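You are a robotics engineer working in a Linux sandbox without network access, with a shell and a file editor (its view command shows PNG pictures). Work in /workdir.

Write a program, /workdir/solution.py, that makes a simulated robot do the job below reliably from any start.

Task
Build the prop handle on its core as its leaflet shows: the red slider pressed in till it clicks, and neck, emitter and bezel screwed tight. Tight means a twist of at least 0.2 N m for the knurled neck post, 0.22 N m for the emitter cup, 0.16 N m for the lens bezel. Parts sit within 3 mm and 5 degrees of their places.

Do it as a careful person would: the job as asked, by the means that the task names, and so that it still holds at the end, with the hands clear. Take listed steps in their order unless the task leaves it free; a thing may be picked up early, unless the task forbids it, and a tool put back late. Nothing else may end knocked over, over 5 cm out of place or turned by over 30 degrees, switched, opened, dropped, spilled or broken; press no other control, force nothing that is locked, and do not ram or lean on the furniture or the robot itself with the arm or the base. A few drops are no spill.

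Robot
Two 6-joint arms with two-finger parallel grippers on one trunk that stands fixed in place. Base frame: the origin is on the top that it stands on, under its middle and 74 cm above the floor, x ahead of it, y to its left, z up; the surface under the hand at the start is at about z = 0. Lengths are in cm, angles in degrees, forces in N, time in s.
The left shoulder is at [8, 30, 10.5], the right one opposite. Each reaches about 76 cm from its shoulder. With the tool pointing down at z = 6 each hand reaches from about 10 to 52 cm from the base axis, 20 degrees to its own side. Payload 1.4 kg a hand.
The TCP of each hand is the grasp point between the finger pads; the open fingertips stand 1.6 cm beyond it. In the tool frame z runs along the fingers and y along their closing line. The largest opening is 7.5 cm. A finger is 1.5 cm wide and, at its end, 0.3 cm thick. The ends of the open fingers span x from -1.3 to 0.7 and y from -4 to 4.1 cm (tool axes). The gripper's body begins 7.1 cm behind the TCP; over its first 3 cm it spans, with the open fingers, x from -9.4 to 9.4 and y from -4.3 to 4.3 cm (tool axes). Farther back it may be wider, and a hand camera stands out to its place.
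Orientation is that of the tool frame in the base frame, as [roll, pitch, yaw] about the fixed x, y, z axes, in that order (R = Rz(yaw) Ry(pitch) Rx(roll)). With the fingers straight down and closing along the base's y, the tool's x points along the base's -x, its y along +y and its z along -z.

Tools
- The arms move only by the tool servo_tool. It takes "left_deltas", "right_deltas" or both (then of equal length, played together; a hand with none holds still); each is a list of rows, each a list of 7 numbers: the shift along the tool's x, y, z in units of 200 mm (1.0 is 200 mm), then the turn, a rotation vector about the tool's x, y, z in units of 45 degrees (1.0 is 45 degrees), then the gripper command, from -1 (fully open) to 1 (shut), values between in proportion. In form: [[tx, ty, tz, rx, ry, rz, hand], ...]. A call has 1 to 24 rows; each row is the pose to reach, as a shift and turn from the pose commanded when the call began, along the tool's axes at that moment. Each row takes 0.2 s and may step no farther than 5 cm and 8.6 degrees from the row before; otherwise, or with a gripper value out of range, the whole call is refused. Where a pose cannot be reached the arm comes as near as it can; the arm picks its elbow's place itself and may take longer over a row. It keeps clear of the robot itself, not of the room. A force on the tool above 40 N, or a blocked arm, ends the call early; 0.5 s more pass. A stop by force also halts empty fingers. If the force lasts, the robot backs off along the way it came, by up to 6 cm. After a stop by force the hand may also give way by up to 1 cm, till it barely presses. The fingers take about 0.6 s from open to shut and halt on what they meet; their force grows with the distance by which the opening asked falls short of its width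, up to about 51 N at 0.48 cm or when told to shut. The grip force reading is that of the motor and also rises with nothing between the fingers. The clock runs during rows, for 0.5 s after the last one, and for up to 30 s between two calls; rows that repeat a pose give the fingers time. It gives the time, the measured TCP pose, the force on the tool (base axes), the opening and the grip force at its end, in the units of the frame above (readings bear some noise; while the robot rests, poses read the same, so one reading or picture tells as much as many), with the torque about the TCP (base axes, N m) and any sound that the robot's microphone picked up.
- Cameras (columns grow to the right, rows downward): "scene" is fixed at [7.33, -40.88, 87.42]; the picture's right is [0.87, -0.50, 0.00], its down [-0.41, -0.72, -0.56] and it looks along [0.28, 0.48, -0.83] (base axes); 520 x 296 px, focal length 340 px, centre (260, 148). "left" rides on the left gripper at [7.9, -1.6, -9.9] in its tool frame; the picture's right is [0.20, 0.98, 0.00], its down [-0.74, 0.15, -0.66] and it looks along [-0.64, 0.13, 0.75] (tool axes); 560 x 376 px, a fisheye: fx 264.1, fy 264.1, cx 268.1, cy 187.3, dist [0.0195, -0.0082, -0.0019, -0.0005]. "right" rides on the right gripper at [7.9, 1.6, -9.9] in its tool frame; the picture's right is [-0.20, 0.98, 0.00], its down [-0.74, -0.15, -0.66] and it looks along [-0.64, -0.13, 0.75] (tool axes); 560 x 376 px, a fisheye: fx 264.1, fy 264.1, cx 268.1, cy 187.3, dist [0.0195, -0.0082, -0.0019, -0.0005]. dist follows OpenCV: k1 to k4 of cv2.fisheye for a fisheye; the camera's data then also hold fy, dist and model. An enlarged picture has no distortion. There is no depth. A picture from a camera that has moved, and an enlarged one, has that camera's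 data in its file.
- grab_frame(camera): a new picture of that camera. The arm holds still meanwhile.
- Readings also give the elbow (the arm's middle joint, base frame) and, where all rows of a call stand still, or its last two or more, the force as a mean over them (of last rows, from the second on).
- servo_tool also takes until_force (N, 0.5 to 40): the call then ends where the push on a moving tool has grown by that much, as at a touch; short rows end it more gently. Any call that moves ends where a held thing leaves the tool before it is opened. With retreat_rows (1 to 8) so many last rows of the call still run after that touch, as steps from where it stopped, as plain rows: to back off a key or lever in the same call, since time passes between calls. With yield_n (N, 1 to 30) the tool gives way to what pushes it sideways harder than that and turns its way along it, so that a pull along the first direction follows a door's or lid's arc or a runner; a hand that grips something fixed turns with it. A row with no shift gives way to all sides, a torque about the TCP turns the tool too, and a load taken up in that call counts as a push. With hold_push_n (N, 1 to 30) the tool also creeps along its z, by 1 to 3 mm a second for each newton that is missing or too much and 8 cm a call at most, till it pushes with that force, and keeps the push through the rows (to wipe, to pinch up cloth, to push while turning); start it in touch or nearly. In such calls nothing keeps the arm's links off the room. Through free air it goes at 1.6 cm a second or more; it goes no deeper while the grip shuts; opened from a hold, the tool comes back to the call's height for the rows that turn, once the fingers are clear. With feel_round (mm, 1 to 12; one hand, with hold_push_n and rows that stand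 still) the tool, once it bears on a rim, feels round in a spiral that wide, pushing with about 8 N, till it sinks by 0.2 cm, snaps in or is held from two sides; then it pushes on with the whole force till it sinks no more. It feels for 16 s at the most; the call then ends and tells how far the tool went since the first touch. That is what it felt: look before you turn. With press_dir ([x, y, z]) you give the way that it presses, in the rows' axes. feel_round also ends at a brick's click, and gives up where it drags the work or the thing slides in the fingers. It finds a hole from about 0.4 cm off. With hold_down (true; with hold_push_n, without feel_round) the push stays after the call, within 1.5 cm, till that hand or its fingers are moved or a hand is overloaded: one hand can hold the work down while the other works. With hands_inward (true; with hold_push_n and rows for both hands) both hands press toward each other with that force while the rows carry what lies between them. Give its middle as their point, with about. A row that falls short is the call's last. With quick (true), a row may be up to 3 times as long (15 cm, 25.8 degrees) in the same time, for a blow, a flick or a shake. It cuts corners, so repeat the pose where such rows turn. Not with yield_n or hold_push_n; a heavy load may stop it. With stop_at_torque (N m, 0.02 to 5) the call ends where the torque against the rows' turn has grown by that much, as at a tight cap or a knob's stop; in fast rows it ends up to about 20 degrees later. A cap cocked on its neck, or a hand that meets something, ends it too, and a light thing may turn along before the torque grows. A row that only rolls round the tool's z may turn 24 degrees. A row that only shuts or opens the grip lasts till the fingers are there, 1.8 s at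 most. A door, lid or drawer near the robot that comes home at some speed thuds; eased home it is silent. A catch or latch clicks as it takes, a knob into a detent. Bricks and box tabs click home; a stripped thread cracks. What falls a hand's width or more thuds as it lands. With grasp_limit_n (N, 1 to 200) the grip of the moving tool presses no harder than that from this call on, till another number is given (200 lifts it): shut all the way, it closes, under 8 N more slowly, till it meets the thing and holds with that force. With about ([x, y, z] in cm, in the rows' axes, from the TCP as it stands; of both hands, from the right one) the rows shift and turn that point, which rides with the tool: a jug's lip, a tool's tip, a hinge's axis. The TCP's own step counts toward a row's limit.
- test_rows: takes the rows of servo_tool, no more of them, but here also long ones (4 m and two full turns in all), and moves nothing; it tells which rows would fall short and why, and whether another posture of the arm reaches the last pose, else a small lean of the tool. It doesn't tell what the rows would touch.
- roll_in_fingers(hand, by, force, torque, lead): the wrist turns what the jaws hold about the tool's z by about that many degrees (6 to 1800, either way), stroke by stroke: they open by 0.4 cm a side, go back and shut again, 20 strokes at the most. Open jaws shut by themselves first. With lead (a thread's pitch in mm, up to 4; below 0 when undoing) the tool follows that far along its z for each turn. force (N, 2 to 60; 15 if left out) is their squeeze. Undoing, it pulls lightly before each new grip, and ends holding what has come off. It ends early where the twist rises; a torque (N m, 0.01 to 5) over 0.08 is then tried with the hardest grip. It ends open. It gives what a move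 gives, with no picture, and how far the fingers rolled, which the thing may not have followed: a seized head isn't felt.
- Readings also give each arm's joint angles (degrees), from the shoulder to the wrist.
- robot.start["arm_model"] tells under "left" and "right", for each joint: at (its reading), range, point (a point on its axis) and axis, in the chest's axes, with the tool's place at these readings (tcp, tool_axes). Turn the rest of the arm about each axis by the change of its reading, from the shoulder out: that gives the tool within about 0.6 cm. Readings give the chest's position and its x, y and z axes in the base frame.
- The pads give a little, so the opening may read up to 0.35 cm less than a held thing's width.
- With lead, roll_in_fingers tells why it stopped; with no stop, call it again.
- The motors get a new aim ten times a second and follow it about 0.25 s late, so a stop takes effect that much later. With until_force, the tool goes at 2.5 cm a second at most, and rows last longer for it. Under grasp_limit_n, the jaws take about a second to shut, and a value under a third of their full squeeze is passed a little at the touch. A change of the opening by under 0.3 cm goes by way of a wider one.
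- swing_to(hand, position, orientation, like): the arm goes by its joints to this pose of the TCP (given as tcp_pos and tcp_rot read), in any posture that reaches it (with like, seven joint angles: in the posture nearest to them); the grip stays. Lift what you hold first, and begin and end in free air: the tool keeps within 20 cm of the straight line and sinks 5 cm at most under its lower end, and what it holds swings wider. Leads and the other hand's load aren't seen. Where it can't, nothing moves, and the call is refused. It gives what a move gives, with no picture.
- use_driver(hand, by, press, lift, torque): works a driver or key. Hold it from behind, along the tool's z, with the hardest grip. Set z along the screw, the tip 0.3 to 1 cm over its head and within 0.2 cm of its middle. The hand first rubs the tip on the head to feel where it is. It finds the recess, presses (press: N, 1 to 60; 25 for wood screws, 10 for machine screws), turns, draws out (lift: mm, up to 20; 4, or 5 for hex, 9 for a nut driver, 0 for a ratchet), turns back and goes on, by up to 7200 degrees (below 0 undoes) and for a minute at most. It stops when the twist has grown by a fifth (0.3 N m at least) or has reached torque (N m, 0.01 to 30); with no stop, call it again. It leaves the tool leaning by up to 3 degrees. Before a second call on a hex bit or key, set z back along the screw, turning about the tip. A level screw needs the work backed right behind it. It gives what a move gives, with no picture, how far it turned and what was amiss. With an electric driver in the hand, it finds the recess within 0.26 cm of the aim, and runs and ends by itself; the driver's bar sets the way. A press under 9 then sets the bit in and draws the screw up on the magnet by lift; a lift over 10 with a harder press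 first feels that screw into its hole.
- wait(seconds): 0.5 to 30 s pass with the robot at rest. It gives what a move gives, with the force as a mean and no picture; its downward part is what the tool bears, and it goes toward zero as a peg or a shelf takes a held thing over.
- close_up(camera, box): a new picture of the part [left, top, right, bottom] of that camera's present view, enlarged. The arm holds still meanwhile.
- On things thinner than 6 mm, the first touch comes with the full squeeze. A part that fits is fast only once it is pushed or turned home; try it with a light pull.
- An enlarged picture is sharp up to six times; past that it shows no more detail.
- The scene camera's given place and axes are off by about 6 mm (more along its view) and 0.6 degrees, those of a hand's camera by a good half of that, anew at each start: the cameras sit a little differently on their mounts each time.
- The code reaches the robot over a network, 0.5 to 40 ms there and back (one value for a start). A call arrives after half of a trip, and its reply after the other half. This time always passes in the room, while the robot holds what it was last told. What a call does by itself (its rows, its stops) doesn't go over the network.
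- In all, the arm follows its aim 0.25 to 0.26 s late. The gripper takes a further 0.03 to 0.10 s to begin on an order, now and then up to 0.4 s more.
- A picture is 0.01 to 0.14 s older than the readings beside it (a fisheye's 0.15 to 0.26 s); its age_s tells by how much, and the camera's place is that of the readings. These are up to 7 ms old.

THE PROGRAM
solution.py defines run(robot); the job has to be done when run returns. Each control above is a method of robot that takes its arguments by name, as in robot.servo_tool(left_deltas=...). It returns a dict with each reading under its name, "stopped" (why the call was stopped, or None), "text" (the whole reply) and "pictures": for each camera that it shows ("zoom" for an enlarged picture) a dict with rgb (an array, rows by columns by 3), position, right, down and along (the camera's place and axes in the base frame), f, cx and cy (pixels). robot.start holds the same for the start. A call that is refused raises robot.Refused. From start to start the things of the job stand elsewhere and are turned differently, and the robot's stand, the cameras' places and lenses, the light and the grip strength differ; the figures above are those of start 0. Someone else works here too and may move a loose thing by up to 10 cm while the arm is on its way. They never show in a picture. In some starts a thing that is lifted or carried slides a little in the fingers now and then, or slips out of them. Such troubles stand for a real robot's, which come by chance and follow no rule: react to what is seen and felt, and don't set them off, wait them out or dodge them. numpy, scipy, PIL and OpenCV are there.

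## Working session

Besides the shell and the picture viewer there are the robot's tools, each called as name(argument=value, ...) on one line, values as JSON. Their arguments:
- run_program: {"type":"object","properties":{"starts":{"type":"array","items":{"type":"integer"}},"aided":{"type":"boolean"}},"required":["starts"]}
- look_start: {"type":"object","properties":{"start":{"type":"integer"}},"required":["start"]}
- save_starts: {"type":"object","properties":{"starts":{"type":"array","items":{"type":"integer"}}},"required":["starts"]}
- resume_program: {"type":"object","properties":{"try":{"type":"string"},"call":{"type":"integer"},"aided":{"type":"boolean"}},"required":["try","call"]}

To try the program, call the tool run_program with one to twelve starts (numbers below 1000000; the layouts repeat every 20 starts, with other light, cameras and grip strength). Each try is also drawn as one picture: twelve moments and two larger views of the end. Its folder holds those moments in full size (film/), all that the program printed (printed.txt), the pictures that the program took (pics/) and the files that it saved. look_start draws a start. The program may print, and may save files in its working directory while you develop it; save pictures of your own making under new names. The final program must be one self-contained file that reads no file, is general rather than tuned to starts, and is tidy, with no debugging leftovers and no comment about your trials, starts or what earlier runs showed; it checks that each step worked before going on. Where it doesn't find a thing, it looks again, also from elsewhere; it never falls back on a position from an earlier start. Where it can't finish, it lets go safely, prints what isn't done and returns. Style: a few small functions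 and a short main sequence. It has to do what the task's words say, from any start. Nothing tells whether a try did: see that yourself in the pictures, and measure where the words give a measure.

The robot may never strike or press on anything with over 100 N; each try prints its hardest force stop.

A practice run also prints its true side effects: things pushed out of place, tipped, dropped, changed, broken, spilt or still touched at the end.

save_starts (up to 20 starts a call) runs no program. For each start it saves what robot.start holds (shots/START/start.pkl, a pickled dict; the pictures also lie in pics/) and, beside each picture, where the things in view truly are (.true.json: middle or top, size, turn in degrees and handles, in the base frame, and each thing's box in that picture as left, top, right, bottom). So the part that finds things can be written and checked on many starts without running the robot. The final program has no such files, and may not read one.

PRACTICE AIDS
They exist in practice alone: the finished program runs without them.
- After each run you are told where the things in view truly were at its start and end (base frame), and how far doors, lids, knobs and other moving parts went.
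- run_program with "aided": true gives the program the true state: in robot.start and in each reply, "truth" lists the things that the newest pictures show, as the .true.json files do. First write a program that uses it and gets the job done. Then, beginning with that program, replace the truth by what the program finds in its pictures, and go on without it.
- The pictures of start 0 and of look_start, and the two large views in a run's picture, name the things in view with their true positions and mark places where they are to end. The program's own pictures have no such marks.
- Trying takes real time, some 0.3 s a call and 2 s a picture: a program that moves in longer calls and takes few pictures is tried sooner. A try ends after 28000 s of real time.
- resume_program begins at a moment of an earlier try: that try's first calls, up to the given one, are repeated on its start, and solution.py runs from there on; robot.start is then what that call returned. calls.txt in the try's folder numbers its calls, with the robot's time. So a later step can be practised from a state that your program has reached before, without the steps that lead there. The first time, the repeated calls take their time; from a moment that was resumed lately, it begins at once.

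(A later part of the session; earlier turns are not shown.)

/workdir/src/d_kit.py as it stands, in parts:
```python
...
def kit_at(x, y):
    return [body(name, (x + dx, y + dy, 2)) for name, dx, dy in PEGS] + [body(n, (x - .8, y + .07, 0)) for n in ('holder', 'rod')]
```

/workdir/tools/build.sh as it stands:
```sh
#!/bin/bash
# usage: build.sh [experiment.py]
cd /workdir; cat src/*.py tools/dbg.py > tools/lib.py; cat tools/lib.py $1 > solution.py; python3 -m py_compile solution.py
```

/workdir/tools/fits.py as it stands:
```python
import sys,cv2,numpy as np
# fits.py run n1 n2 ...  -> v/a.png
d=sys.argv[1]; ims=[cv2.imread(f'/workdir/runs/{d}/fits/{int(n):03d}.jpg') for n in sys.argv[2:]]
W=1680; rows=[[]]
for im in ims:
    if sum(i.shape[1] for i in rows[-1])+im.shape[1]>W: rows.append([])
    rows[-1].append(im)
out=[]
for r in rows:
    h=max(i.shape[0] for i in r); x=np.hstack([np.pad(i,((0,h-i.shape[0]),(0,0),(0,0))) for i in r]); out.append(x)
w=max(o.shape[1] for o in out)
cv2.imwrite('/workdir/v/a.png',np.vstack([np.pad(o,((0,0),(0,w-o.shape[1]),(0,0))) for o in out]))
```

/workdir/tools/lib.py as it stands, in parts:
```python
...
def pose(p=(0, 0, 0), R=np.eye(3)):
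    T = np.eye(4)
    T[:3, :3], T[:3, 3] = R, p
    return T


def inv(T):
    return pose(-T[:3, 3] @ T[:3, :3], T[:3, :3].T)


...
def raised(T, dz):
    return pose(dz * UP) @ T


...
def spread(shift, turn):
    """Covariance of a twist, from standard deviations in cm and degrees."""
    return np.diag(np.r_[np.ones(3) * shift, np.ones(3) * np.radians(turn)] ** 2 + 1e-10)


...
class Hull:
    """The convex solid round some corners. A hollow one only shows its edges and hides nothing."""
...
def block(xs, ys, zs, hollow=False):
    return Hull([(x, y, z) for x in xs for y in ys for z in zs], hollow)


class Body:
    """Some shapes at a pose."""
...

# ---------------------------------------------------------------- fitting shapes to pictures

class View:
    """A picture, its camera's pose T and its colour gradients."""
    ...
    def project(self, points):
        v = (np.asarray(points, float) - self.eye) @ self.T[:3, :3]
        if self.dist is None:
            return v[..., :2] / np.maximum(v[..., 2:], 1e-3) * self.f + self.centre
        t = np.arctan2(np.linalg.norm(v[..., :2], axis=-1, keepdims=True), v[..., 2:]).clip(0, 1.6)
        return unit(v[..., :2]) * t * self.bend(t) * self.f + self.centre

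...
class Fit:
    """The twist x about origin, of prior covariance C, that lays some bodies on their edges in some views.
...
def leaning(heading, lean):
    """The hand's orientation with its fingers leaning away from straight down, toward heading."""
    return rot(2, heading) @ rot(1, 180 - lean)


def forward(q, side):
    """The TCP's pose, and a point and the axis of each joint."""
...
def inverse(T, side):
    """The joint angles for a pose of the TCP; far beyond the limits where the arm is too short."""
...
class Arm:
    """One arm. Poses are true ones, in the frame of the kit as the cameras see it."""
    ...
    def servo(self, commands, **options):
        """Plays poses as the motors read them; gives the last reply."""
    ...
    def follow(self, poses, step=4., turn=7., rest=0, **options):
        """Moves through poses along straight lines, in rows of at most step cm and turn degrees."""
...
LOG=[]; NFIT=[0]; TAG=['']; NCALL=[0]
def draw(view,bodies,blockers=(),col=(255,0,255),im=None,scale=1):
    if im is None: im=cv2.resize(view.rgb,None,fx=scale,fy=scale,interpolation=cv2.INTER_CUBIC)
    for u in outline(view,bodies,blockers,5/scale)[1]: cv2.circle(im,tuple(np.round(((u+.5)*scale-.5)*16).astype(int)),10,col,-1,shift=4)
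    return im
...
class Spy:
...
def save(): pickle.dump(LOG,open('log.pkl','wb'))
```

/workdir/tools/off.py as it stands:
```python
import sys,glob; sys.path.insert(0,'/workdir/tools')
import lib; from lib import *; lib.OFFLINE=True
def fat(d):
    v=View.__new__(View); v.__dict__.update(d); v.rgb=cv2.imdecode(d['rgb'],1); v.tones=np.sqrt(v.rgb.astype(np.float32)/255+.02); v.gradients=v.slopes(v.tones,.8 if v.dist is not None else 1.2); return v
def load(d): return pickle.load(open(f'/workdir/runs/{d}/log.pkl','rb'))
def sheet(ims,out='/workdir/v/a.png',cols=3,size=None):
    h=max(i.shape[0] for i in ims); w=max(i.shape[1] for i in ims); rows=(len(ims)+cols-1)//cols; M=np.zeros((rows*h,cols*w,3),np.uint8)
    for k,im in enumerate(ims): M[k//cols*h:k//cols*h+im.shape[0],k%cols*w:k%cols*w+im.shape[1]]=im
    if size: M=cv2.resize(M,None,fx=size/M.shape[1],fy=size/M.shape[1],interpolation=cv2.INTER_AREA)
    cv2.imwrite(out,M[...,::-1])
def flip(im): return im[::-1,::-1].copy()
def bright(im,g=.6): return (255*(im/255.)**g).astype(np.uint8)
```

```bash
cd /workdir && ls runs/014_start0; sed -n '/\[4[0-9]\]/,$p' runs/014_start0/trace.txt | cut -c1-260 | head -70; head -c 1200 runs/014_start0/calls.txt
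```

```text
calls.txt
film
film.png
fits
log.pkl
pics
printed.txt
solution.py
trace.txt
[40] servo_tool l 4  t 49.3 p [33.2, 4.64, 20.99] F [0.1, -0.5, 0.7] M [0.03, 0.0, 0.02] gap 3.37 51.3 |  
[41] fit 15 2 bodies s=0.62 x=[0.01 0.07 0.06] [-0.12 -0.02  0.06] cpu 0.1
[42] fit 16 2 bodies s=0.69 x=[ 0.12 -0.03 -0.03] [-0.04 -0.09 -0.25] cpu 0.1
[42] fit 17 belt ring s=0.48 x=[-0.04 -0.27  0.02] [0.52 1.47 1.03] cpu 0.2
[42] belt ring off [-0.15 -0.36  0.16] [0.52 1.82 1.02] ([33.3, 2.9, 20.1], -90.0, 2)
[43] servo_tool l 4  t 51.1 p [33.29, 4.94, 20.87] F [1.8, -0.6, 0.8] M [-0.01, -0.01, 0.04] gap 3.37 51.3 |  
[44] fit 18 2 bodies s=0.58 x=[-0.02  0.06 -0.01] [0.05 0.07 0.04] cpu 0.1
[45] fit 19 2 bodies s=0.66 x=[ 0.05 -0.02 -0.06] [-0.15  0.02 -0.09] cpu 0.1
[45] fit 20 belt ring s=0.63 x=[-0.16  0.28  0.17] [-0.58  0.57 -0.88] cpu 0.2
[45] belt ring off [-0.23  0.18  0.17] [-0.13  1.12 -0.72] ([33.3, 3.2, 20.1], -91.0, 1)
[46] servo_tool l 4  t 52.9 p [33.46, 4.81, 20.82] F [-0.2, 0.6, 0.2] M [-0.01, 0.01, -0.02] gap 3.37 51.1 |  
[47] fit 21 2 bodies s=0.57 x=[-0.09 -0.02  0.01] [-0.04  0.11 -0.09] cpu 0.1
[48] fit 22 2 bodies s=0.69 x=[0.05 0.01 0.  ] [-0.01 -0.05 -0.09] cpu 0.1
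[48] fit 23 belt ring s=0.54 x=[ 0.26 -0.21 -0.12] [ 0.08 -0.38 -0.45] cpu 0.2
[48] belt ring off [ 0.23 -0.13  0.  ] [-0.11 -0.26 -0.8 ] ([33.6, 3.2, 20.0], -91.0, 0)
[50] servo_tool l 6 {'until_force': 6} t 55.2 p [33.25, 4.82, 18.68] F [-0.9, -1.3, 0.4] M [0.0, 0.03, 0.01] gap 3.37 51.2 |  
[50] down None [33.54  3.99 17.55] [-0.9 -1.3  0.4]
[51] servo_tool l 7 {'until_force': 10} t 58.5 p [33.22, 4.81, 11.86] F [-0.2, -0.5, 0.9] M [0.01, 0.03, -0.03] gap 3.37 51.3 |  
[51] down None [33.51  4.08 10.77] [-0.2 -0.5  0.9]
[53] servo_tool l 1  t 59.5 p [33.2, 4.82, 11.73] F [0.2, -0.1, 0.6] M [-0.02, -0.01, -0.02] gap 4.77 0.0 |  
[54] servo_tool l 5  t 61.0 p [28.56, 13.1, 14.93] F [0.4, -1.0, 0.2] M [0.01, -0.01, 0.0] gap 4.77 0.0 |  
[55] ([33.5, 3.2, 3.9], -92.0, 0)
[56] servo_tool l 10  t 63.5 p [41.49, 30.76, 6.01] F [1.0, 0.2, 0.4] M [0.02, 0.03, 0.0] gap 5.78 0.0 |  
[57] fit 24 18 bodies s=0.67 x=[ 0.   -0.01  0.01] [ 0.05  0.03 -0.08] cpu 0.3
[58] servo_tool l 4  t 65.2 p [41.92, 30.72, 3.21] F [1.2, 0.7, 4.7] M [0.02, 0.31, -0.02] gap 5.77 0.1 |  
[59] servo_tool l 1 {'grasp_limit_n': 200} t 66.6 p [41.64, 30.57, 3.09] F [0.5, 0.5, 2.5] M [-0.01, 0.04, 0.03] gap 3.7 50.4 |  
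[60] servo_tool l 2 {'grasp_limit_n': 200} t 67.5 p [41.64, 30.57, 3.09] F [0.9, 0.7, 3.2] M [-0.01, 0.04, 0.01] gap 3.7 51.1 |  
[61] servo_tool l 3  t 68.6 p [41.56, 30.57, 5.83] F [-1.4, -0.2, -0.9] M [-0.03, 0.04, 0.02] gap 3.7 50.5 |  
[61] gap 3.7
[62] servo_tool l 11  t 71.3 p [33.53, 4.79, 22.44] F [-1.1, 0.7, -1.5] M [0.06, -0.01, -0.01] gap 3.73 49.9 |  
[63] servo_tool l 4  t 72.6 p [33.58, 4.76, 21.34] F [1.0, -0.1, 0.8] M [0.03, 0.04, 0.0] gap 3.73 50.2 |  
[64] fit 25 3 bodies s=0.69 x=[0.01 0.04 0.01] [ 0.09 -0.09  0.02] cpu 0.1
[65] fit 26 3 bodies s=0.71 x=[0.03 0.02 0.  ] [-0.02 -0.03 -0.04] cpu 0.1
[65] fit 27 collar s=0.28 x=[0.07 0.07 0.11] [ 2.18 -0.28 -0.07] cpu 0.2
[65] collar off [0.07 0.07 0.12] [ 2.35  0.03 -0.02] ([33.7, 4.2, 20.3], -90.0, 1)
[66] servo_tool l 4  t 74.3 p [33.57, 4.78, 21.12] F [1.3, 0.1, -0.2] M [0.01, 0.02, -0.03] gap 3.73 50.2 |  
[67] fit 28 3 bodies s=0.69 x=[-0.02  0.04  0.01] [ 0.08 -0.01 -0.  ] cpu 0.1
[68] fit 29 3 bodies s=0.69 x=[0.03 0.02 0.  ] [-0.02 -0.03 -0.03] cpu 0.1
[68] fit 30 collar s=0.26 x=[0.11 0.07 0.05] [ 0.66 -1.12 -0.07] cpu 0.2
[68] collar off [ 0.17  0.11 -0.08] [ 1.06 -0.85 -0.12] ([33.7, 4.2, 20.1], -90.0, 1)
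[69] servo_tool l 4  t 76.1 p [33.47, 4.75, 21.19] F [0.4, -0.7, -1.1] M [-0.01, 0.01, 0.01] gap 3.73 50.2 |  
[70] fit 31 3 bodies s=0.63 x=[-0.02  0.02  0.  ] [ 0.07 -0.01 -0.02] cpu 0.1
[71] fit 32 3 bodies s=0.69 x=[0.02 0.02 0.  ] [-0.02 -0.02 -0.02] cpu 0.1
[71] fit 33 collar s=0.49 x=[ 0.2  -0.03 -0.04] [-1.59  0.34 -0.04] cpu 0.2
[71] collar off [ 0.24  0.01 -0.04] [-1.39  0.44 -0.12] ([33.6, 4.1, 20.2], -90.0, 2)
[73] servo_tool l 6 {'until_force': 6} t 78.1 p [33.5, 4.59, 20.58] F [-1.4, 0.0, -0.3] M [-0.01, 0.05, 0.03] gap 3.73 50.7 | stopped in row 5 (left hand): the force on the tool changed by as much as was asked; the commanded pose now lies on the row's line, as
[73] down stopped in row 5 (left hand): the force on the tool changed by as much as was asked; the commanded pose now lies on the row's line, as far along as the tool got [33.78  3.94 19.05] [-1.4  0.  -0.3]
1 2.2 s servo_tool
2 2.2 s close_up
3 4.5 s servo_tool
4 4.5 s grab_frame
5 7.3 s servo_tool
6 7.3 s grab_frame
7 10.6 s servo_tool
8 10.6 s grab_frame
9 13.1 s servo_tool
10 13.1 s grab_frame
11 15.7 s servo_tool
12 15.7 s grab_frame
13 17.9 s servo_tool
14 17.9 s grab_frame
15 20.4 s servo_tool
16 20.4 s close_up
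17 22.6 s servo_tool
18 22.6 s grab_frame
19 25.5 s servo_tool
20 25.5 s grab_frame
21 28.9 s servo_tool
22 28.9 s grab_frame
23 31.3 s servo_tool
24 31.3 s grab_frame
25 33.8 s servo_tool
26 33.8 s grab_frame
27 36.0 s servo_tool
28 36.0 s grab_frame
29 38.8 s servo_tool
30 38.8 s close_up
31 38.8 s close_up
32 38.9 s close_up
33 41.0 s servo_tool
34 41.0 s grab_frame
35 42.7 s servo_tool
36 44.1 s servo_tool
37 45.0 s servo_tool
38 46.1 s servo_tool
39 48.0 s servo_tool
40 49.3 s servo_tool
41 49.3 s close_up
42 49.5 s close_up
43 51.1 s servo_tool
44 51.1 s close_up
45 51.3 s close_up
46 52.9 s servo_tool
47 52.9 s close_up
48 53.0 s close_up
49 53.4 s close_up
50 55.2 s servo_tool
51 58.5 s servo_tool
52 58.5 s close_up
53 59.5 s servo_tool
54 61.0 s servo_tool
55 61.0 s close_up
56 63.5 s servo_tool
57 63.5 s grab_frame
58 65.2 s servo_tool
59 66.6 s servo_tool
60 6
```

```bash
cd /workdir && grep -n "fit" runs/014_start0/trace.txt | sed -n '28,60p' | cut -c1-100; python3 tools/fits.py 014_start0 25 26 27 28 29 30 31 32 33
```

```text
71:[65] fit 27 collar s=0.28 x=[0.07 0.07 0.11] [ 2.18 -0.28 -0.07] cpu 0.2
74:[67] fit 28 3 bodies s=0.69 x=[-0.02  0.04  0.01] [ 0.08 -0.01 -0.  ] cpu 0.1
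75:[68] fit 29 3 bodies s=0.69 x=[0.03 0.02 0.  ] [-0.02 -0.03 -0.03] cpu 0.1
76:[68] fit 30 collar s=0.26 x=[0.11 0.07 0.05] [ 0.66 -1.12 -0.07] cpu 0.2
79:[70] fit 31 3 bodies s=0.63 x=[-0.02  0.02  0.  ] [ 0.07 -0.01 -0.02] cpu 0.1
80:[71] fit 32 3 bodies s=0.69 x=[0.02 0.02 0.  ] [-0.02 -0.02 -0.02] cpu 0.1
81:[71] fit 33 collar s=0.49 x=[ 0.2  -0.03 -0.04] [-1.59  0.34 -0.04] cpu 0.2
```

View /workdir/v/a.png

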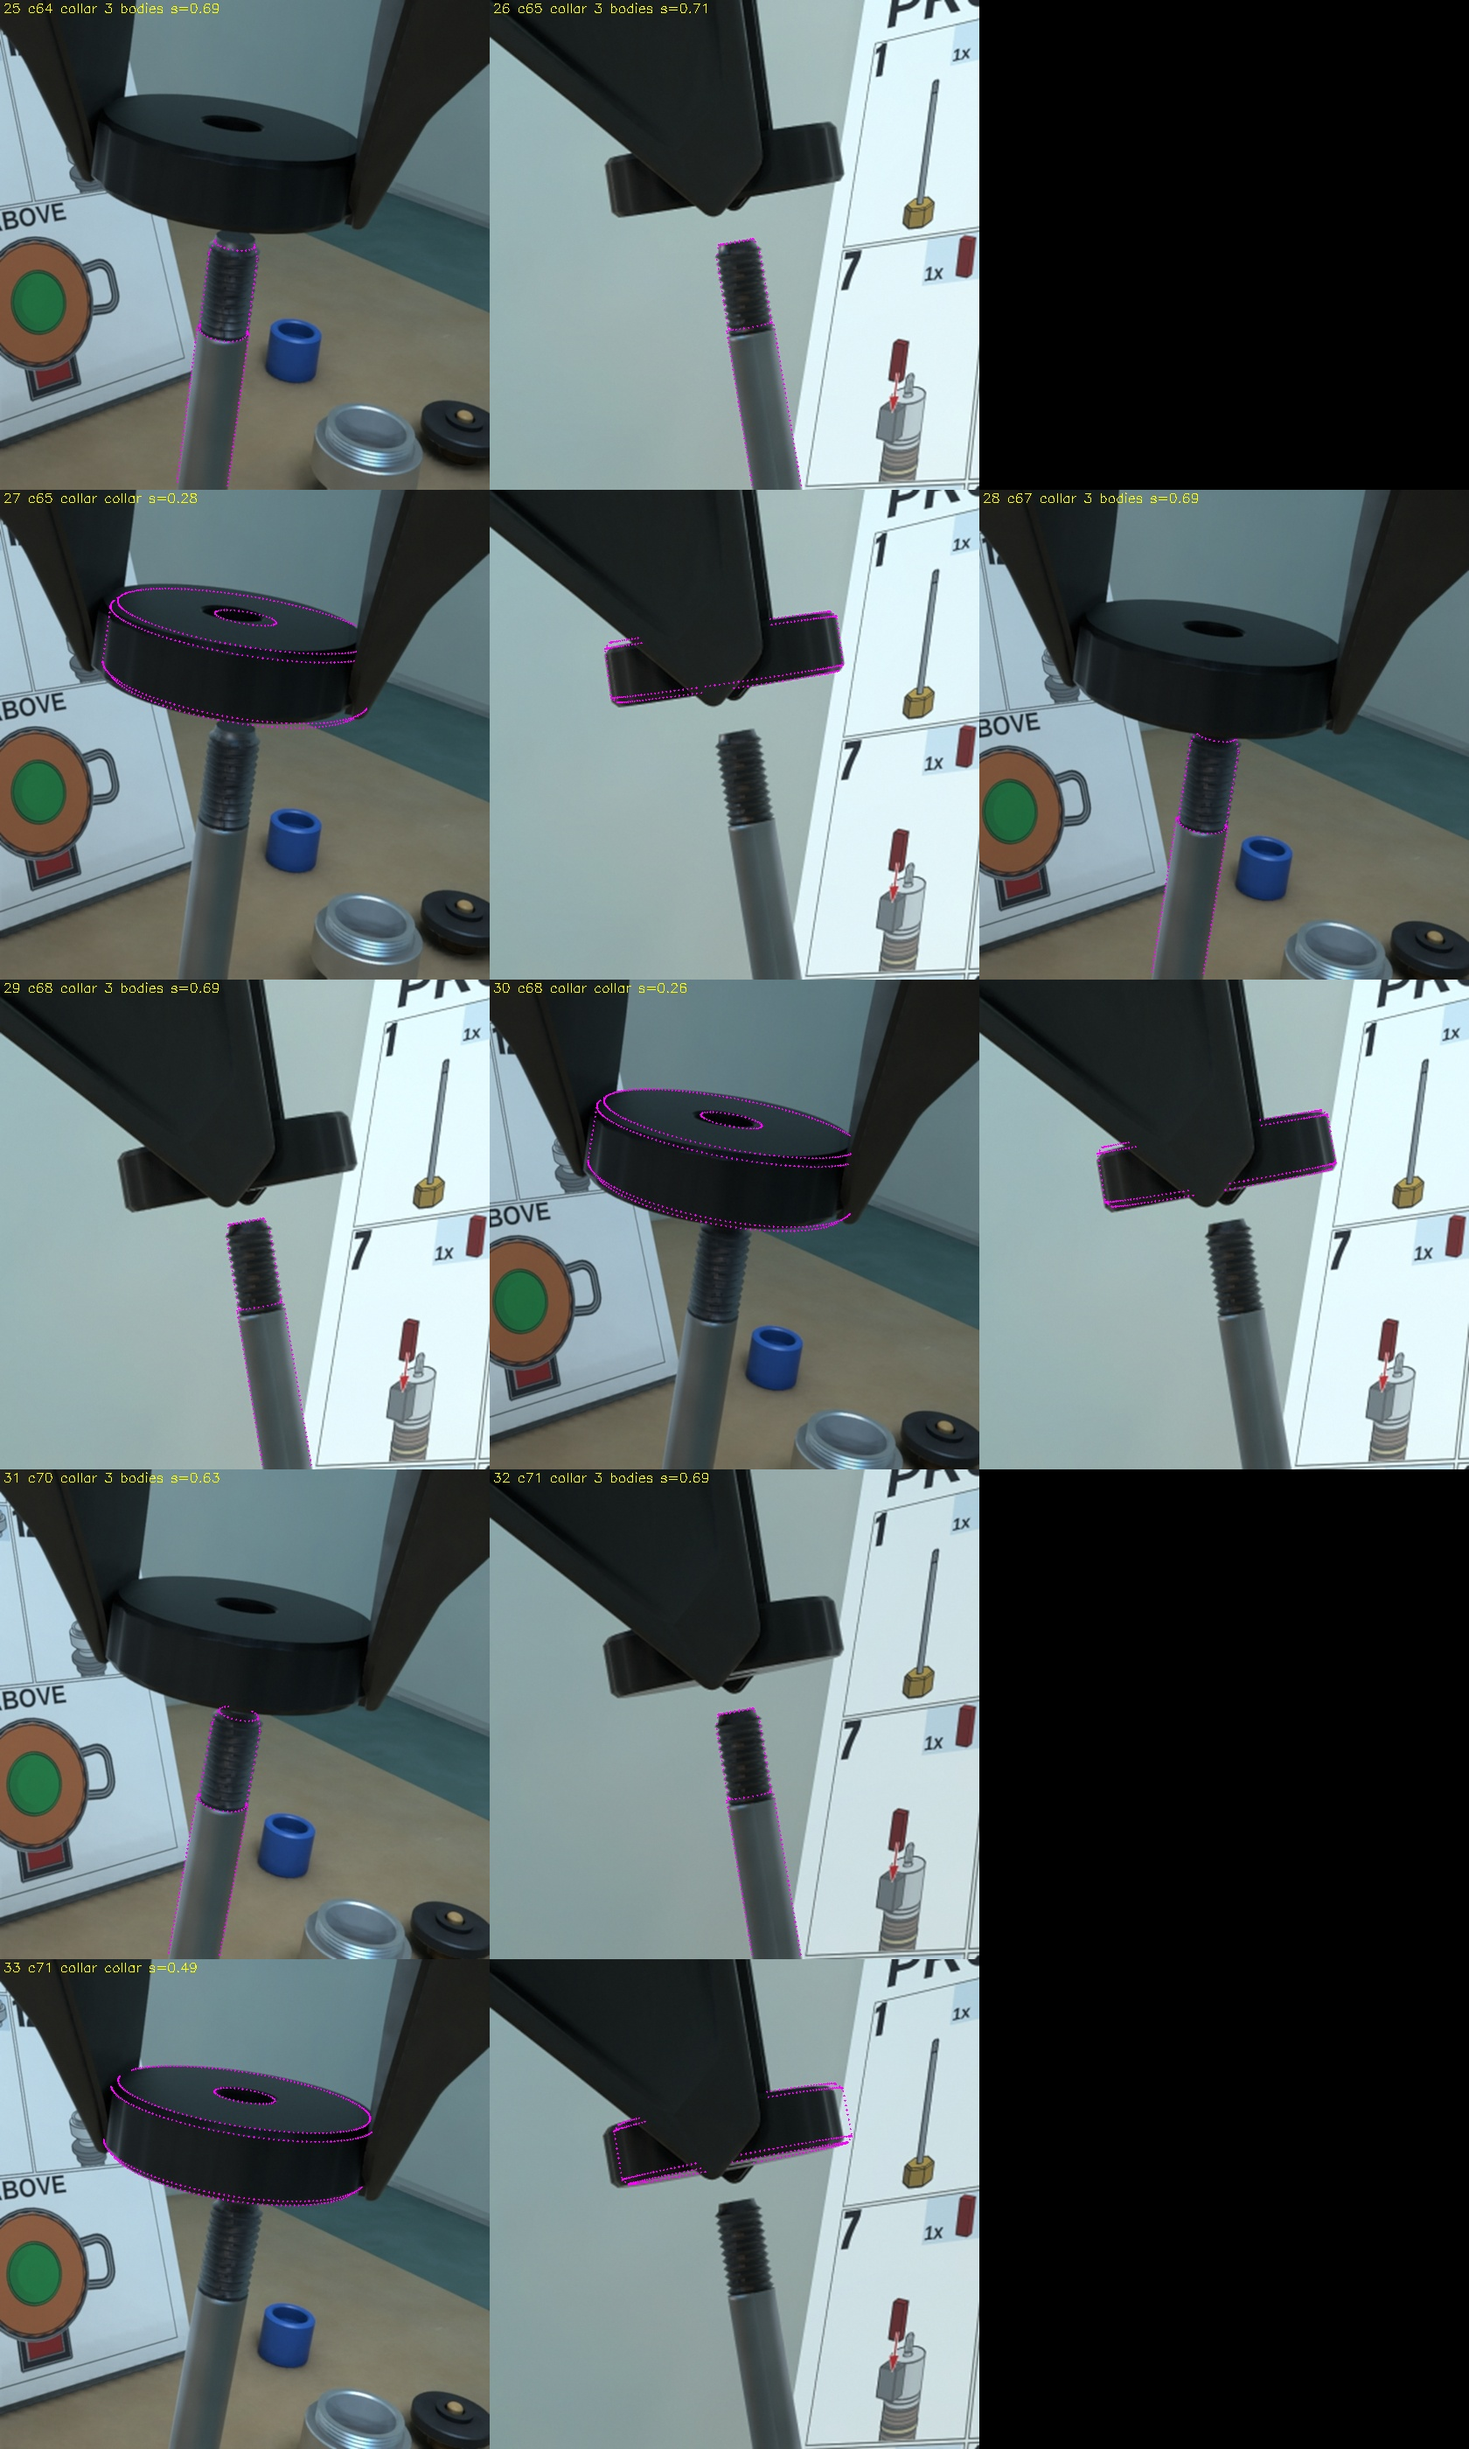

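```bash
cd /workdir && cat > exp/e3.py <<'E'
def run(robot):
    robot=Spy(robot); L=Arm(robot,'left'); rng=np.random.default_rng(0)
    T0=pose([33,14,21],leaning(-54,40)); L.follow([T0],rest=3); q0=inverse(L.commanded,1)
    def log(tag): LOG.append((tag,inverse(L.commanded,1)-q0,L.q-q0,np.array(robot.last['left_joint angles']),L.force,L.moment,L.reading.copy(),L.commanded.copy()))
    log('0')
    for d in [.15,.3,.45,.6,.75,.9,.75,.6,.45,.3,.15,0,-.15,-.3,-.45,-.6,-.75,-.9,-.6,-.3,0]:
        L.servo([forward(q0+d,1)[0]]*2); log('step')
    for k in range(3): L.servo([L.commanded]*6); log('wait')
    for k in range(30):
        q=q0+rng.normal(size=6)*rng.choice([.3,1.2]); 
        try: L.servo([forward(q,1)[0]]*rng.choice([1,2,4])); log('rand')
        except robot.Refused: pass
    for k in range(3):
        L.follow([raised(T0,2)],rest=1); log('up')
        for z in (1.5,1,.5,0,-.5,-1): L.follow([raised(T0,z)],step=.25,**({'until_force':10} if k==1 else {}),rest=2*(k==2)); log(f'down{k}')
    save()
E
tools/build.sh exp/e3.py
```

```text
(no output)
```

run_program(starts=[0,27])

```text
start 0: the program ran to its end; ended at 79 s after 76 calls; force stops 0; side effects: none; picture: runs/015_start0/film.png
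truly, at the start (base frame, cm): belt ring middle [34.3, 14.1, 2.3], turned -90.0 degrees; ribbed collar middle [42.1, 30.0, 2.5], turned -90.0 degrees; leather grip ring middle [26.5, 22.5, 2.8], turned -90.0 degrees; brass spacer middle [34.3, 37.5, 2.3], turned -90.0 degrees; leather grip ring middle [42.1, 15.0, 2.8], turned -90.0 degrees; brass spacer middle [26.5, 30.0, 2.3], turned -90.0 degrees; leather grip ring middle [34.3, 22.5, 2.8], turned -90.0 degrees; brass spacer middle [26.5, 15.0, 2.3], turned -90.0 degrees; leather grip ring middle [42.1, 22.5, 2.8], turned -90.0 degrees; switch housing middle [33.6, 30.0, 4.1], turned -90.0 degrees; copper ring middle [26.5, -22.6, 2.4], turned -90.0 degrees; small cooling fin middle [26.5, -7.0, 2.5], turned -90.0 degrees; medium cooling fin middle [42.1, -22.6, 2.5], turned -90.0 degrees; large cooling fin middle [34.3, -7.0, 2.5], turned -90.0 degrees; lamp module middle [51.5, -21.6, 2.4], turned 124.0 degrees; green lens middle [46.7, 0.0, 2.2], turned 127.0 degrees
truly, at the end (base frame, cm): belt ring middle [34.3, 14.1, 2.3], turned -90.0 degrees; ribbed collar middle [42.1, 30.0, 2.5], turned -90.0 degrees; leather grip ring middle [26.5, 22.5, 2.8], turned -90.0 degrees; brass spacer middle [34.3, 37.5, 2.3], turned -90.0 degrees; leather grip ring middle [42.1, 15.0, 2.8], turned -90.0 degrees; brass spacer middle [26.5, 30.0, 2.3], turned -90.0 degrees; leather grip ring middle [34.3, 22.5, 2.8], turned -90.0 degrees; brass spacer middle [26.5, 15.0, 2.3], turned -90.0 degrees; leather grip ring middle [42.1, 22.5, 2.8], turned -90.0 degrees; switch housing middle [33.6, 30.0, 4.1], turned -90.0 degrees; copper ring middle [26.5, -22.6, 2.4], turned -90.0 degrees; small cooling fin middle [26.5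, -7.0, 2.5], turned -90.0 degrees; medium cooling fin middle [42.1, -22.6, 2.5], turned -90.0 degrees; large cooling fin middle [34.3, -7.0, 2.5], turned -90.0 degrees; lamp module middle [51.5, -21.6, 2.4], turned 124.0 degrees; green lens middle [46.7, 0.0, 2.2], turned 127.0 degrees

start 27: the program ran to its end; ended at 81 s after 76 calls; force stops 0; side effects: none; picture: runs/015_start27/film.png
truly, at the start (base frame, cm): belt ring middle [34.3, 14.1, 2.3], turned -90.0 degrees; ribbed collar middle [42.1, 30.0, 2.5], turned -90.0 degrees; leather grip ring middle [26.5, 22.5, 2.8], turned -90.0 degrees; brass spacer middle [34.3, 37.5, 2.3], turned -90.0 degrees; leather grip ring middle [42.1, 15.0, 2.8], turned -90.0 degrees; brass spacer middle [26.5, 30.0, 2.3], turned -90.0 degrees; leather grip ring middle [34.3, 22.5, 2.8], turned -90.0 degrees; brass spacer middle [26.5, 15.0, 2.3], turned -90.0 degrees; leather grip ring middle [42.1, 22.5, 2.8], turned -90.0 degrees; switch housing middle [33.6, 30.0, 4.1], turned -90.0 degrees; copper ring middle [26.5, -22.6, 2.4], turned -90.0 degrees; small cooling fin middle [26.5, -7.0, 2.5], turned -90.0 degrees; medium cooling fin middle [42.1, -22.6, 2.5], turned -90.0 degrees; large cooling fin middle [34.3, -7.0, 2.5], turned -90.0 degrees; lamp module middle [23.5, 2.5, 2.4], turned -141.0 degrees; green lens middle [42.7, -32.9, 2.2], turned 36.0 degrees
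truly, at the end (base frame, cm): belt ring middle [34.3, 14.1, 2.3], turned -90.0 degrees; ribbed collar middle [42.1, 30.0, 2.5], turned -90.0 degrees; leather grip ring middle [26.5, 22.5, 2.8], turned -90.0 degrees; brass spacer middle [34.3, 37.5, 2.3], turned -90.0 degrees; leather grip ring middle [42.1, 15.0, 2.8], turned -90.0 degrees; brass spacer middle [26.5, 30.0, 2.3], turned -90.0 degrees; leather grip ring middle [34.3, 22.5, 2.8], turned -90.0 degrees; brass spacer middle [26.5, 15.0, 2.3], turned -90.0 degrees; leather grip ring middle [42.1, 22.5, 2.8], turned -90.0 degrees; switch housing middle [33.6, 30.0, 4.1], turned -90.0 degrees; copper ring middle [26.5, -22.6, 2.4], turned -90.0 degrees; small cooling fin middle [26.5, -7.0, 2.5], turned -90.0 degrees; medium cooling fin middle [42.1, -22.6, 2.5], turned -90.0 degrees; large cooling fin middle [34.3, -7.0, 2.5], turned -90.0 degrees; lamp module middle [23.5, 2.5, 2.4], turned -141.0 degrees; green lens middle [42.7, -32.9, 2.2], turned 36.0 degrees
```

```bash
cd /workdir && cat > /tmp/a.py <<'E'
import sys; sys.path.insert(0,'tools')
from off import *
for run in sys.argv[1:]:
  L=load(run); last=L[0][2]
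  for t,c,q,_,F,M,R,C in L:
    if t!='rand' or run==sys.argv[1]: print(t,'' if t!='step' else c[0].round(2),'moved',q-last,'err',q-c,(R-C)[:3,3])
    last=q
E
python3 /tmp/a.py 015_start0 | sed 's/  */ /g'
```

```text
0 moved [0. 0. 0. 0. 0. 0.] err [ 0.11 -0.24 0.53 -0.32 0.11 0.65] [-0.11 -0.03 -0.15]
step 0.15 moved [ 0.05 0.4 -0.26 0.37 -0.12 -0.28] err [ 0.01 0.01 0.12 -0.1 -0.16 0.22] [-0.03 -0.06 -0.05]
step 0.3 moved [-0.06 0.04 0.21 0.13 -0.07 -0.02] err [-0.2 -0.1 0.18 -0.12 -0.38 0.05] [-0.02 0.01 -0.02]
step 0.45 moved [0.04 0.05 0.15 0. 0.07 0.04] err [-0.31 -0.2 0.18 -0.27 -0.46 -0.06] [0.04 0.03 0.07]
step 0.6 moved [0.2 0.13 0.15 0.04 0.05 0.05] err [-0.26 -0.22 0.18 -0.38 -0.55 -0.15] [ 0.05 -0.03 0.1 ]
step 0.75 moved [0.4 0.28 0.02 0.27 0.49 0.6 ] err [-0.02 -0.1 0.06 -0.26 -0.22 0.29] [ 0.02 -0.09 0.07]
step 0.9 moved [ 0.1 0.14 0.05 0.23 0.34 -0.04] err [-0.07 -0.1 -0.05 -0.19 -0.02 0.1 ] [ 0.07 -0.01 0.11]
step 0.75 moved [ 0.01 0.12 -0.28 0.16 0.01 0.01] err [ 0.1 0.16 -0.17 0.12 0.13 0.26] [ 0.01 -0.04 -0.01]
step 0.6 moved [-0.1 -0.11 -0.24 -0.06 -0.09 -0.03] err [ 0.14 0.2 -0.26 0.21 0.2 0.37] [-0.01 -0.05 0.01]
step 0.45 moved [-0.13 -0.49 0.26 -0.36 -0.2 -0.39] err [ 0.16 -0.14 0.14 0. 0.14 0.14] [-0.09 -0.02 -0.02]
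step 0.3 moved [-0.23 -0.06 -0.26 0. -0.07 -0.08] err [ 0.08 -0.05 0.03 0.16 0.22 0.21] [-0.07 0.04 -0.04]
step 0.15 moved [-0.1 0.06 -0.19 -0.01 -0.19 -0.34] err [ 0.13 0.16 -0.01 0.3 0.18 0.02] [-0.08 0.01 -0.14]
step 0.0 moved [ 0. -0.17 -0.3 -0.26 0.1 0.09] err [ 0.28 0.14 -0.16 0.19 0.43 0.26] [-0.03 -0.04 -0.03]
step -0.15 moved [-0.26 -0.05 0.02 -0.13 -0.14 -0.14] err [0.17 0.23 0.01 0.21 0.43 0.27] [-0.03 0.02 -0.19]
step -0.3 moved [-0.08 -0.34 0. -0.27 -0.2 -0.3 ] err [0.24 0.04 0.16 0.09 0.38 0.12] [-0.08 -0. -0.15]
step -0.45 moved [-0.04 -0.22 -0.31 -0.05 0.01 0.02] err [ 0.35 -0.04 -0.01 0.19 0.55 0.29] [-0.1 -0.02 -0.04]
step -0.6 moved [-0.21 -0.04 -0.03 -0.1 -0.12 -0.09] err [0.29 0.07 0.11 0.23 0.57 0.35] [-0.11 0.02 -0.18]
step -0.75 moved [-0.15 -0.04 -0.35 -0.13 -0.42 -0.43] err [ 0.29 0.18 -0.09 0.25 0.31 0.07] [-0.07 -0.06 -0.11]
step -0.9 moved [-0.09 -0.5 0.15 -0.5 0.07 0.1 ] err [ 0.35 -0.17 0.21 -0.11 0.53 0.32] [-0.08 -0.04 -0.05]
step -0.6 moved [ 0.06 0.27 0.22 0.33 -0.22 0.11] err [ 0.11 -0.2 0.13 -0.08 0.01 0.13] [-0.08 -0.04 0.04]
step -0.3 moved [0.26 0.4 0.24 0.38 0.08 0.05] err [ 0.07 -0.1 0.07 -0. -0.21 -0.12] [-0.08 -0.06 0.02]
step 0.0 moved [0.31 0.25 0.26 0.23 0.43 0.42] err [ 0.07 -0.15 0.04 -0.07 -0.08 -0. ] [-0.04 -0.05 0.07]
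wait moved [ 0.01 -0.03 0.04 -0.02 0.01 0.01] err [ 0.08 -0.17 0.08 -0.09 -0.07 0. ] [-0.05 -0.05 0.06]
wait moved [0. 0. 0. 0. 0. 0.] err [ 0.08 -0.17 0.08 -0.09 -0.07 0. ] [-0.05 -0.05 0.06]
wait moved [ 0.05 -0. 0.02 -0.02 0. 0.11] err [ 0.13 -0.18 0.1 -0.12 -0.07 0.12] [-0.07 -0.08 0.05]
rand moved [ 0.15 -0.03 0.81 0.08 -0.35 0.36] err [ 0.13 -0.05 0.14 -0.16 0.22 0.04] [ 0.01 -0.01 -0.05]
rand moved [ 0.61 -0.59 -2.47 -0.46 0.31 -3.18] err [-0.24 0.05 -0.04 0.26 -0.16 0.08] [-0.03 0.1 -0.05]
rand moved [-1.34 0.57 1.63 0.19 0.13 2.78] err [-0.07 -0.01 0.23 -0.21 -0.11 -0.24] [ 0.03 0.01 -0.09]
rand moved [ 1.97 -0.36 0.32 1.23 -0.09 -0.8 ] err [-0.11 0.21 -0.03 -0.16 -0.19 0.17] [ 0.09 -0.05 -0.05]
rand moved [-1.98 0.85 -1.61 -1.08 0. 1.32] err [ 0.11 0. -0. 0.09 0.12 -0.06] [-0.04 -0.01 -0.02]
rand moved [ 0.46 -0.48 1.32 0.44 0.44 -0.99] err [-0.09 -0.01 0.14 0.05 -0.08 -0.02] [-0.04 0.05 -0.09]
rand moved [ 0.38 0.06 0.41 -0.62 0.12 0.94] err [-0.01 -0.38 0.43 -0.24 0.05 -0.04] [-0.07 0.06 -0.02]
rand moved [ 1.03 0.54 -1.89 0.28 0.1 -2.02] err [-0.15 -0.03 0.07 -0.05 -0.2 0.07] [ 0. 0.02 -0. ]
rand moved [-1.08 0.41 -0.05 -0.57 -1. -0.03] err [-0.17 -0.03 -0.02 0.17 0.11 -0.1 ] [ 0.01 0.14 -0.02]
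rand moved [-1.02 -0.35 1.11 2.48 1.86 2.07] err [-0.07 0.06 -0.01 -0.04 -0.14 -0.2 ] [ 0.04 -0. -0.01]
rand moved [ 0.56 0.41 1.4 -2.46 0.5 -2.01] err [-0.17 0.05 -0.13 0.14 -0.24 0.14] [-0.01 0.02 0.04]
rand moved [ 0.34 -0.63 -0.68 0.68 -1.97 1.03] err [-0.05 0.22 -0.21 0.03 0.17 -0.3 ] [0.14 0.04 0. ]
rand moved [-1.96 0.66 0. 1.64 -0.97 2.24] err [-0.2 0.15 -0.3 0.17 -0.08 -0.21] [0.09 0.06 0.08]
rand moved [ 2.35 -1.01 -0.5 -1.59 1.45 -1.23] err [0.15 0.02 0.11 0.06 0.15 0.55] [-0.1 -0.04 -0.1 ]
rand moved [-2.29 -1.44 0.55 1.2 -0.49 -1.68] err [-0.06 0.13 -0.16 0.15 0.17 0.2 ] [ 0.04 0.06 -0.01]
rand moved [ 1.23 1.33 -0.11 -1.88 -0.05 0.92] err [-0.06 -0.01 0.16 0.13 -0.2 0.01] [-0.1 0.02 -0.11]
rand moved [ 0.32 0.25 0.75 -0.35 1.36 0.91] err [-0.04 -0.21 0.26 0.02 -0.43 -0.12] [-0.15 -0.04 -0.04]
rand moved [ 0.67 0.11 -0.42 0.48 -1.4 -0.23] err [ 0.19 -0.09 0.42 -0.43 0.31 0.57] [-0.01 -0.05 -0.15]
rand moved [-0.87 0.19 -0.9 0.16 -0.06 -0.1 ] err [ 0.09 0.26 -0.05 0.06 0.13 0.34] [ 0.01 -0.04 -0.12]
rand moved [ 0.61 -0.25 0.7 0.23 0.26 -0.82] err [-0.12 0.09 0.16 -0.44 -0.26 0.31] [ 0.1 -0.08 -0.05]
rand moved [ 0.21 0.55 -0.05 0.17 0.29 0.01] err [ 0.08 0.13 -0.02 -0.3 -0.01 0.04] [ 0.1 -0.1 0. ]
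rand moved [-0.67 -1.41 0.82 -0.5 -0.17 -0.37] err [-0.06 0.19 -0.05 0. 0.1 0.26] [ 0.06 0.02 -0.07]
rand moved [ 0.17 0.49 -1.3 0.29 -0.61 0.01] err [-0.01 0.16 -0.14 -0.02 -0.06 -0.03] [ 0.06 -0.04 0.01]
rand moved [-0.27 -0.29 -0.27 2.07 0.27 0.95] err [ 0.07 0.05 -0.03 -0.16 -0.08 0.1 ] [ 0.04 -0.09 0.03]
rand moved [ 2.19 1.66 1.33 -1.45 0.88 0.29] err [-0.08 -0.02 -0.26 0.51 -0.36 0.04] [-0.14 0. 0.1 ]
rand moved [-1.69 -1.52 -0.74 -0.83 -0.29 -0.09] err [ 0.25 0.01 -0.03 0.31 0.53 0.46] [-0.11 0.03 -0.07]
rand moved [ 0.5 0.11 -0.5 0.69 -0.91 1.11] err [-0.03 -0.09 0.3 -0.2 0.12 -0.17] [ 0.02 0.06 -0.11]
rand moved [-1.42 -1.97 -1.32 1. 0.11 -1.89] err [-0.15 0.03 0.03 0.12 -0.28 -0.05] [-0.04 0.02 -0.04]
rand moved [-0.78 1.46 1.24 -0.79 -0.3 -0.37] err [ 0.04 -0.14 0.26 -0.07 0.16 -0.03] [-0.05 0.05 -0.08]
rand moved [ 1.43 1.09 0.09 -0.28 -0.15 0.39] err [-0.29 0. -0.07 0.3 -0.4 -0.23] [-0.05 0.09 0.01]
up moved [ 0.27 1.04 -5.2 3.81 0.74 0.24] err [ 0.1 -0.04 0.23 -0.23 -0.02 -0.13] [-0. -0.06 -0.08]
down0 moved [-0.14 -0.01 0.9 -0.53 -0.03 -0.08] err [-0.04 0.3 -0.21 0.23 -0.09 -0.23] [ 0.04 -0. -0.06]
down0 moved [ 0.24 -0.42 1.38 -1. 0.08 0.11] err [ 0.21 0.23 -0.38 0.42 -0.01 -0.12] [-0.07 -0.09 0.03]
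down0 moved [-0.06 -0.25 1.36 -1.12 0.02 0.03] err [ 0.14 0.35 -0.46 0.48 0.01 -0.1 ] [-0.03 -0.06 0.01]
down0 moved [-0.1 -0.48 1.6 -1.26 0.05 0.04] err [ 0.07 0.2 -0.25 0.32 0.06 -0.06] [-0.02 -0.01 -0.01]
down0 moved [-0.07 -0.08 1.18 -0.97 -0.03 -0.02] err [ 0.02 0.38 -0.44 0.46 0.03 -0.08] [ 0.01 -0.01 -0.02]
down0 moved [-0.05 -0.29 1.32 -1.03 -0. -0.12] err [-0.02 0.33 -0.46 0.54 0.03 -0.19] [0. 0.03 0.01]
up moved [ 0.19 1.71 -8.09 6.15 0.01 0.07] err [ 0.18 0.28 -0.15 0.02 0.04 -0.12] [ 0.04 -0.11 -0.06]
down1 moved [ 0.07 -0.19 1.08 -0.67 0.03 -0.02] err [ 0.25 0.3 -0.39 0.33 0.07 -0.14] [-0.02 -0.11 0.02]
down1 moved [-0.12 -0.48 1.89 -1.36 -0.1 -0.03] err [ 0.16 0.19 -0.07 0.18 -0.03 -0.17] [-0.05 -0.07 -0.08]
down1 moved [-0.11 -0.17 1.03 -0.86 -0.01 -0.01] err [ 0.09 0.38 -0.45 0.48 -0.03 -0.18] [-0.01 -0.05 -0.01]
down1 moved [ 0.05 -0.29 1.36 -1.08 0.03 0.04] err [ 0.17 0.4 -0.48 0.51 -0. -0.13] [-0.03 -0.08 -0. ]
down1 moved [-0.05 -0.29 1.41 -1.01 0.01 -0.08] err [ 0.13 0.37 -0.44 0.6 0. -0.21] [-0.06 -0.04 -0.04]
down1 moved [-0. -0.36 1.48 -1.25 0.05 0.04] err [ 0.13 0.25 -0.3 0.45 0.05 -0.17] [-0.06 -0.03 -0.03]
up moved [ 0.31 1.32 -7.83 6.02 0.31 0.47] err [ 0.45 -0.18 0.27 -0.19 0.36 0.3 ] [-0.12 -0.12 -0.05]
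down2 moved [-0.3 -0.09 1.15 -0.89 -0.14 -0.06] err [ 0.15 -0.06 0.1 -0.1 0.22 0.24] [-0.03 -0.03 -0.02]
down2 moved [ 0.19 -0.35 1.45 -1.24 0.05 0.04] err [ 0.34 -0.08 0.01 -0.14 0.29 0.3 ] [-0.04 -0.12 0.05]
down2 moved [-0.13 -0.36 1.43 -0.95 -0.01 0.01] err [ 0.21 -0.11 -0. 0.09 0.29 0.32] [-0.08 -0.02 0.03]
down2 moved [ 0.17 -0.33 1.58 -1.31 0.13 0.07] err [ 0.37 -0.14 0.19 -0.12 0.44 0.41] [-0.09 -0.08 -0.05]
down2 moved [-0.13 -0.3 1.29 -0.85 -0.07 -0.07] err [ 0.24 -0.15 0.12 0.14 0.37 0.36] [-0.14 0.01 -0.04]
down2 moved [ 0.16 -0.3 1.54 -1.4 0.09 0.1 ] err [ 0.4 -0.2 0.32 -0.15 0.46 0.47] [-0.13 -0.07 -0.09]
```

```bash
cd /workdir && export OMP_NUM_THREADS=1 OPENBLAS_NUM_THREADS=1 && cat > /tmp/a.py <<'E'
import sys,json; sys.path.insert(0,'tools')
from off import *
ims=[]
KK={}
for s in range(20):
    t=json.load(open(f'shots/{s}/pics/000_scene.true.json'))['things']; b=[x for x in t if x['name']=='ribbed collar'][0]['centre']; KK[s]=(round(b[0]-7.8,1),round(b[1]-26,1))
print(KK)
for s in (0,2,3,9,13,16,17,6,5,12):
    st=pickle.load(open(f'shots/{s}/start.pkl','rb')); v=View(st['pictures']['scene']); K=KK[s]; S=3.5
    xx,yy=np.mgrid[40:-40:-1/S,52:-62:-1/S]
    u=v.project(np.dstack([xx+K[0],yy+K[1],0*xx+1.2])).astype(np.float32); im=cv2.remap(v.rgb,u[...,0],u[...,1],cv2.INTER_LINEAR); g=im.copy()
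    for x in range(-30,40,10): cv2.line(g,(0,int((40-x)*S)),(999,int((40-x)*S)),(255,255,0) if x else (255,0,0))
    for y in range(-60,60,10): cv2.line(g,(int((52-y)*S),0),(int((52-y)*S),999),(255,255,0) if y else (255,0,0))
    im=(im*.75+g*.25).astype(np.uint8); cv2.putText(im,str(s),(2,14),0,.5,(255,255,0)); ims.append(im)
sheet(ims[:8],cols=4)
E
python3 /tmp/a.py
```

```text
{0: (34.3, 4.0), 1: (34.3, 9.0), 2: (29.3, -6.0), 3: (29.3, 4.0), 4: (34.3, 4.0), 5: (34.3, 4.0), 6: (29.3, -1.0), 7: (34.3, 4.0), 8: (29.3, -1.0), 9: (34.3, -1.0), 10: (34.3, 4.0), 11: (34.3, 4.0), 12: (34.3, 9.0), 13: (34.3, 14.0), 14: (34.3, 4.0), 15: (34.3, 4.0), 16: (34.3, -1.0), 17: (34.3, 4.0), 18: (34.3, 9.0), 19: (34.3, -1.0)}
```

View /workdir/v/a.png

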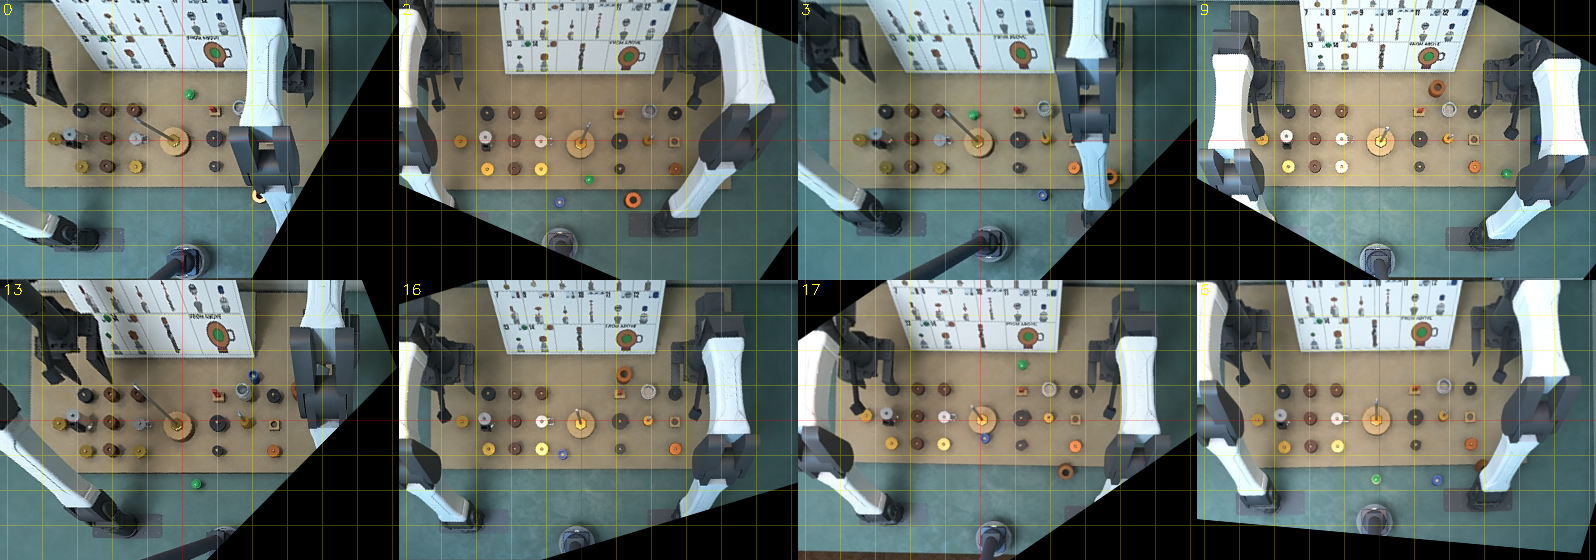

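```bash
cd /workdir && export OMP_NUM_THREADS=1 OPENBLAS_NUM_THREADS=1 && cat > tools/kk.py <<'E'
KK={0: (34.3, 4.0), 1: (34.3, 9.0), 2: (29.3, -6.0), 3: (29.3, 4.0), 4: (34.3, 4.0), 5: (34.3, 4.0), 6: (29.3, -1.0), 7: (34.3, 4.0), 8: (29.3, -1.0), 9: (34.3, -1.0), 10: (34.3, 4.0), 11: (34.3, 4.0), 12: (34.3, 9.0), 13: (34.3, 14.0), 14: (34.3, 4.0), 15: (34.3, 4.0), 16: (34.3, -1.0), 17: (34.3, 4.0), 18: (34.3, 9.0), 19: (34.3, -1.0)}
E
cat > /tmp/a.py <<'E'
import sys,json; sys.path.insert(0,'tools')
from off import *
from kk import KK
ims=[]
def extra(K): return [Body('board',[block((-12.9,38),(-43,43),(0,1.2))],pose((*K,0))),Body('leaf',[Hull([(x+d,y,z) for x,z in ((19.3,1.2),(19.3+34*.34,1.2+34*.94)) for y in (-21.3,21.3) for d in (0,.2)])],pose((*K,0)))]
for s in range(20):
    st=pickle.load(open(f'shots/{s}/start.pkl','rb')); v=View(st['pictures']['scene']); K=KK[s]
    t=time.time(); f=Fit([v],kit_at(33,0),np.array([33.,0,2]),spread([5,9,.3],[.4,.4,.6]),guesses=5); print(s,round(f.score,2),f.x[:2]+[33,0]-K,round(time.time()-t,1),end=' | ')
    if s in (0,9):
        v.T=inv(pose((33-K[0],-K[1],0)))@inv(f.motion)@v.T; ims.append(draw(v,extra(K),scale=1.5))
L=load('013_start0')
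for i in (22,43,45):
    v=fat(L[L[i].get('fish',i)]['view'] if L[i]['tag']=='fish' else L[max(j for j in range(i) if L[j]['tag']=='fish')]['view']); ims.append(flip(draw(v,extra(KK[0]),scale=1.2)))
v=fat(L[20]['view']); ims.append(flip(draw(v,extra(KK[0]),scale=1.2)))
sheet(ims,cols=2,size=1400)
E
python3 /tmp/a.py
```

```text
0 0.61 [-0.01  1.26] 0.4 | 1 0.6 [0.16 0.51] 0.4 | 2 0.78 [-0.75  0.54] 0.4 | 3 0.64 [-0.51 -0.29] 0.4 | 4 0.62 [0.19 0.31] 0.4 | 5 0.72 [-0.89 -0.2 ] 0.4 | 6 0.76 [0.26 0.89] 0.4 | 7 0.69 [-1.01  0.15] 0.3 | 8 0.54 [ 0.88 -1.11] 0.3 | 9 0.72 [ 0.1 -0.2] 0.4 | 10 0.7 [ 0.02 -0.55] 0.3 | 11 0.6 [-0.41 -0.75] 0.3 | 12 0.67 [-0.52 -0.74] 0.4 | 13 0.69 [-1.63  0.22] 0.3 | 14 0.6 [-0.14  1.18] 0.4 | 15 0.63 [-0.14  0.19] 0.4 | 16 0.74 [-0.56  0.04] 0.3 | 17 0.62 [ 0.61 -0.91] 0.3 | 18 0.64 [0.2  0.59] 0.3 | 19 0.7 [-0.14  0.49] 0.4 | 
```

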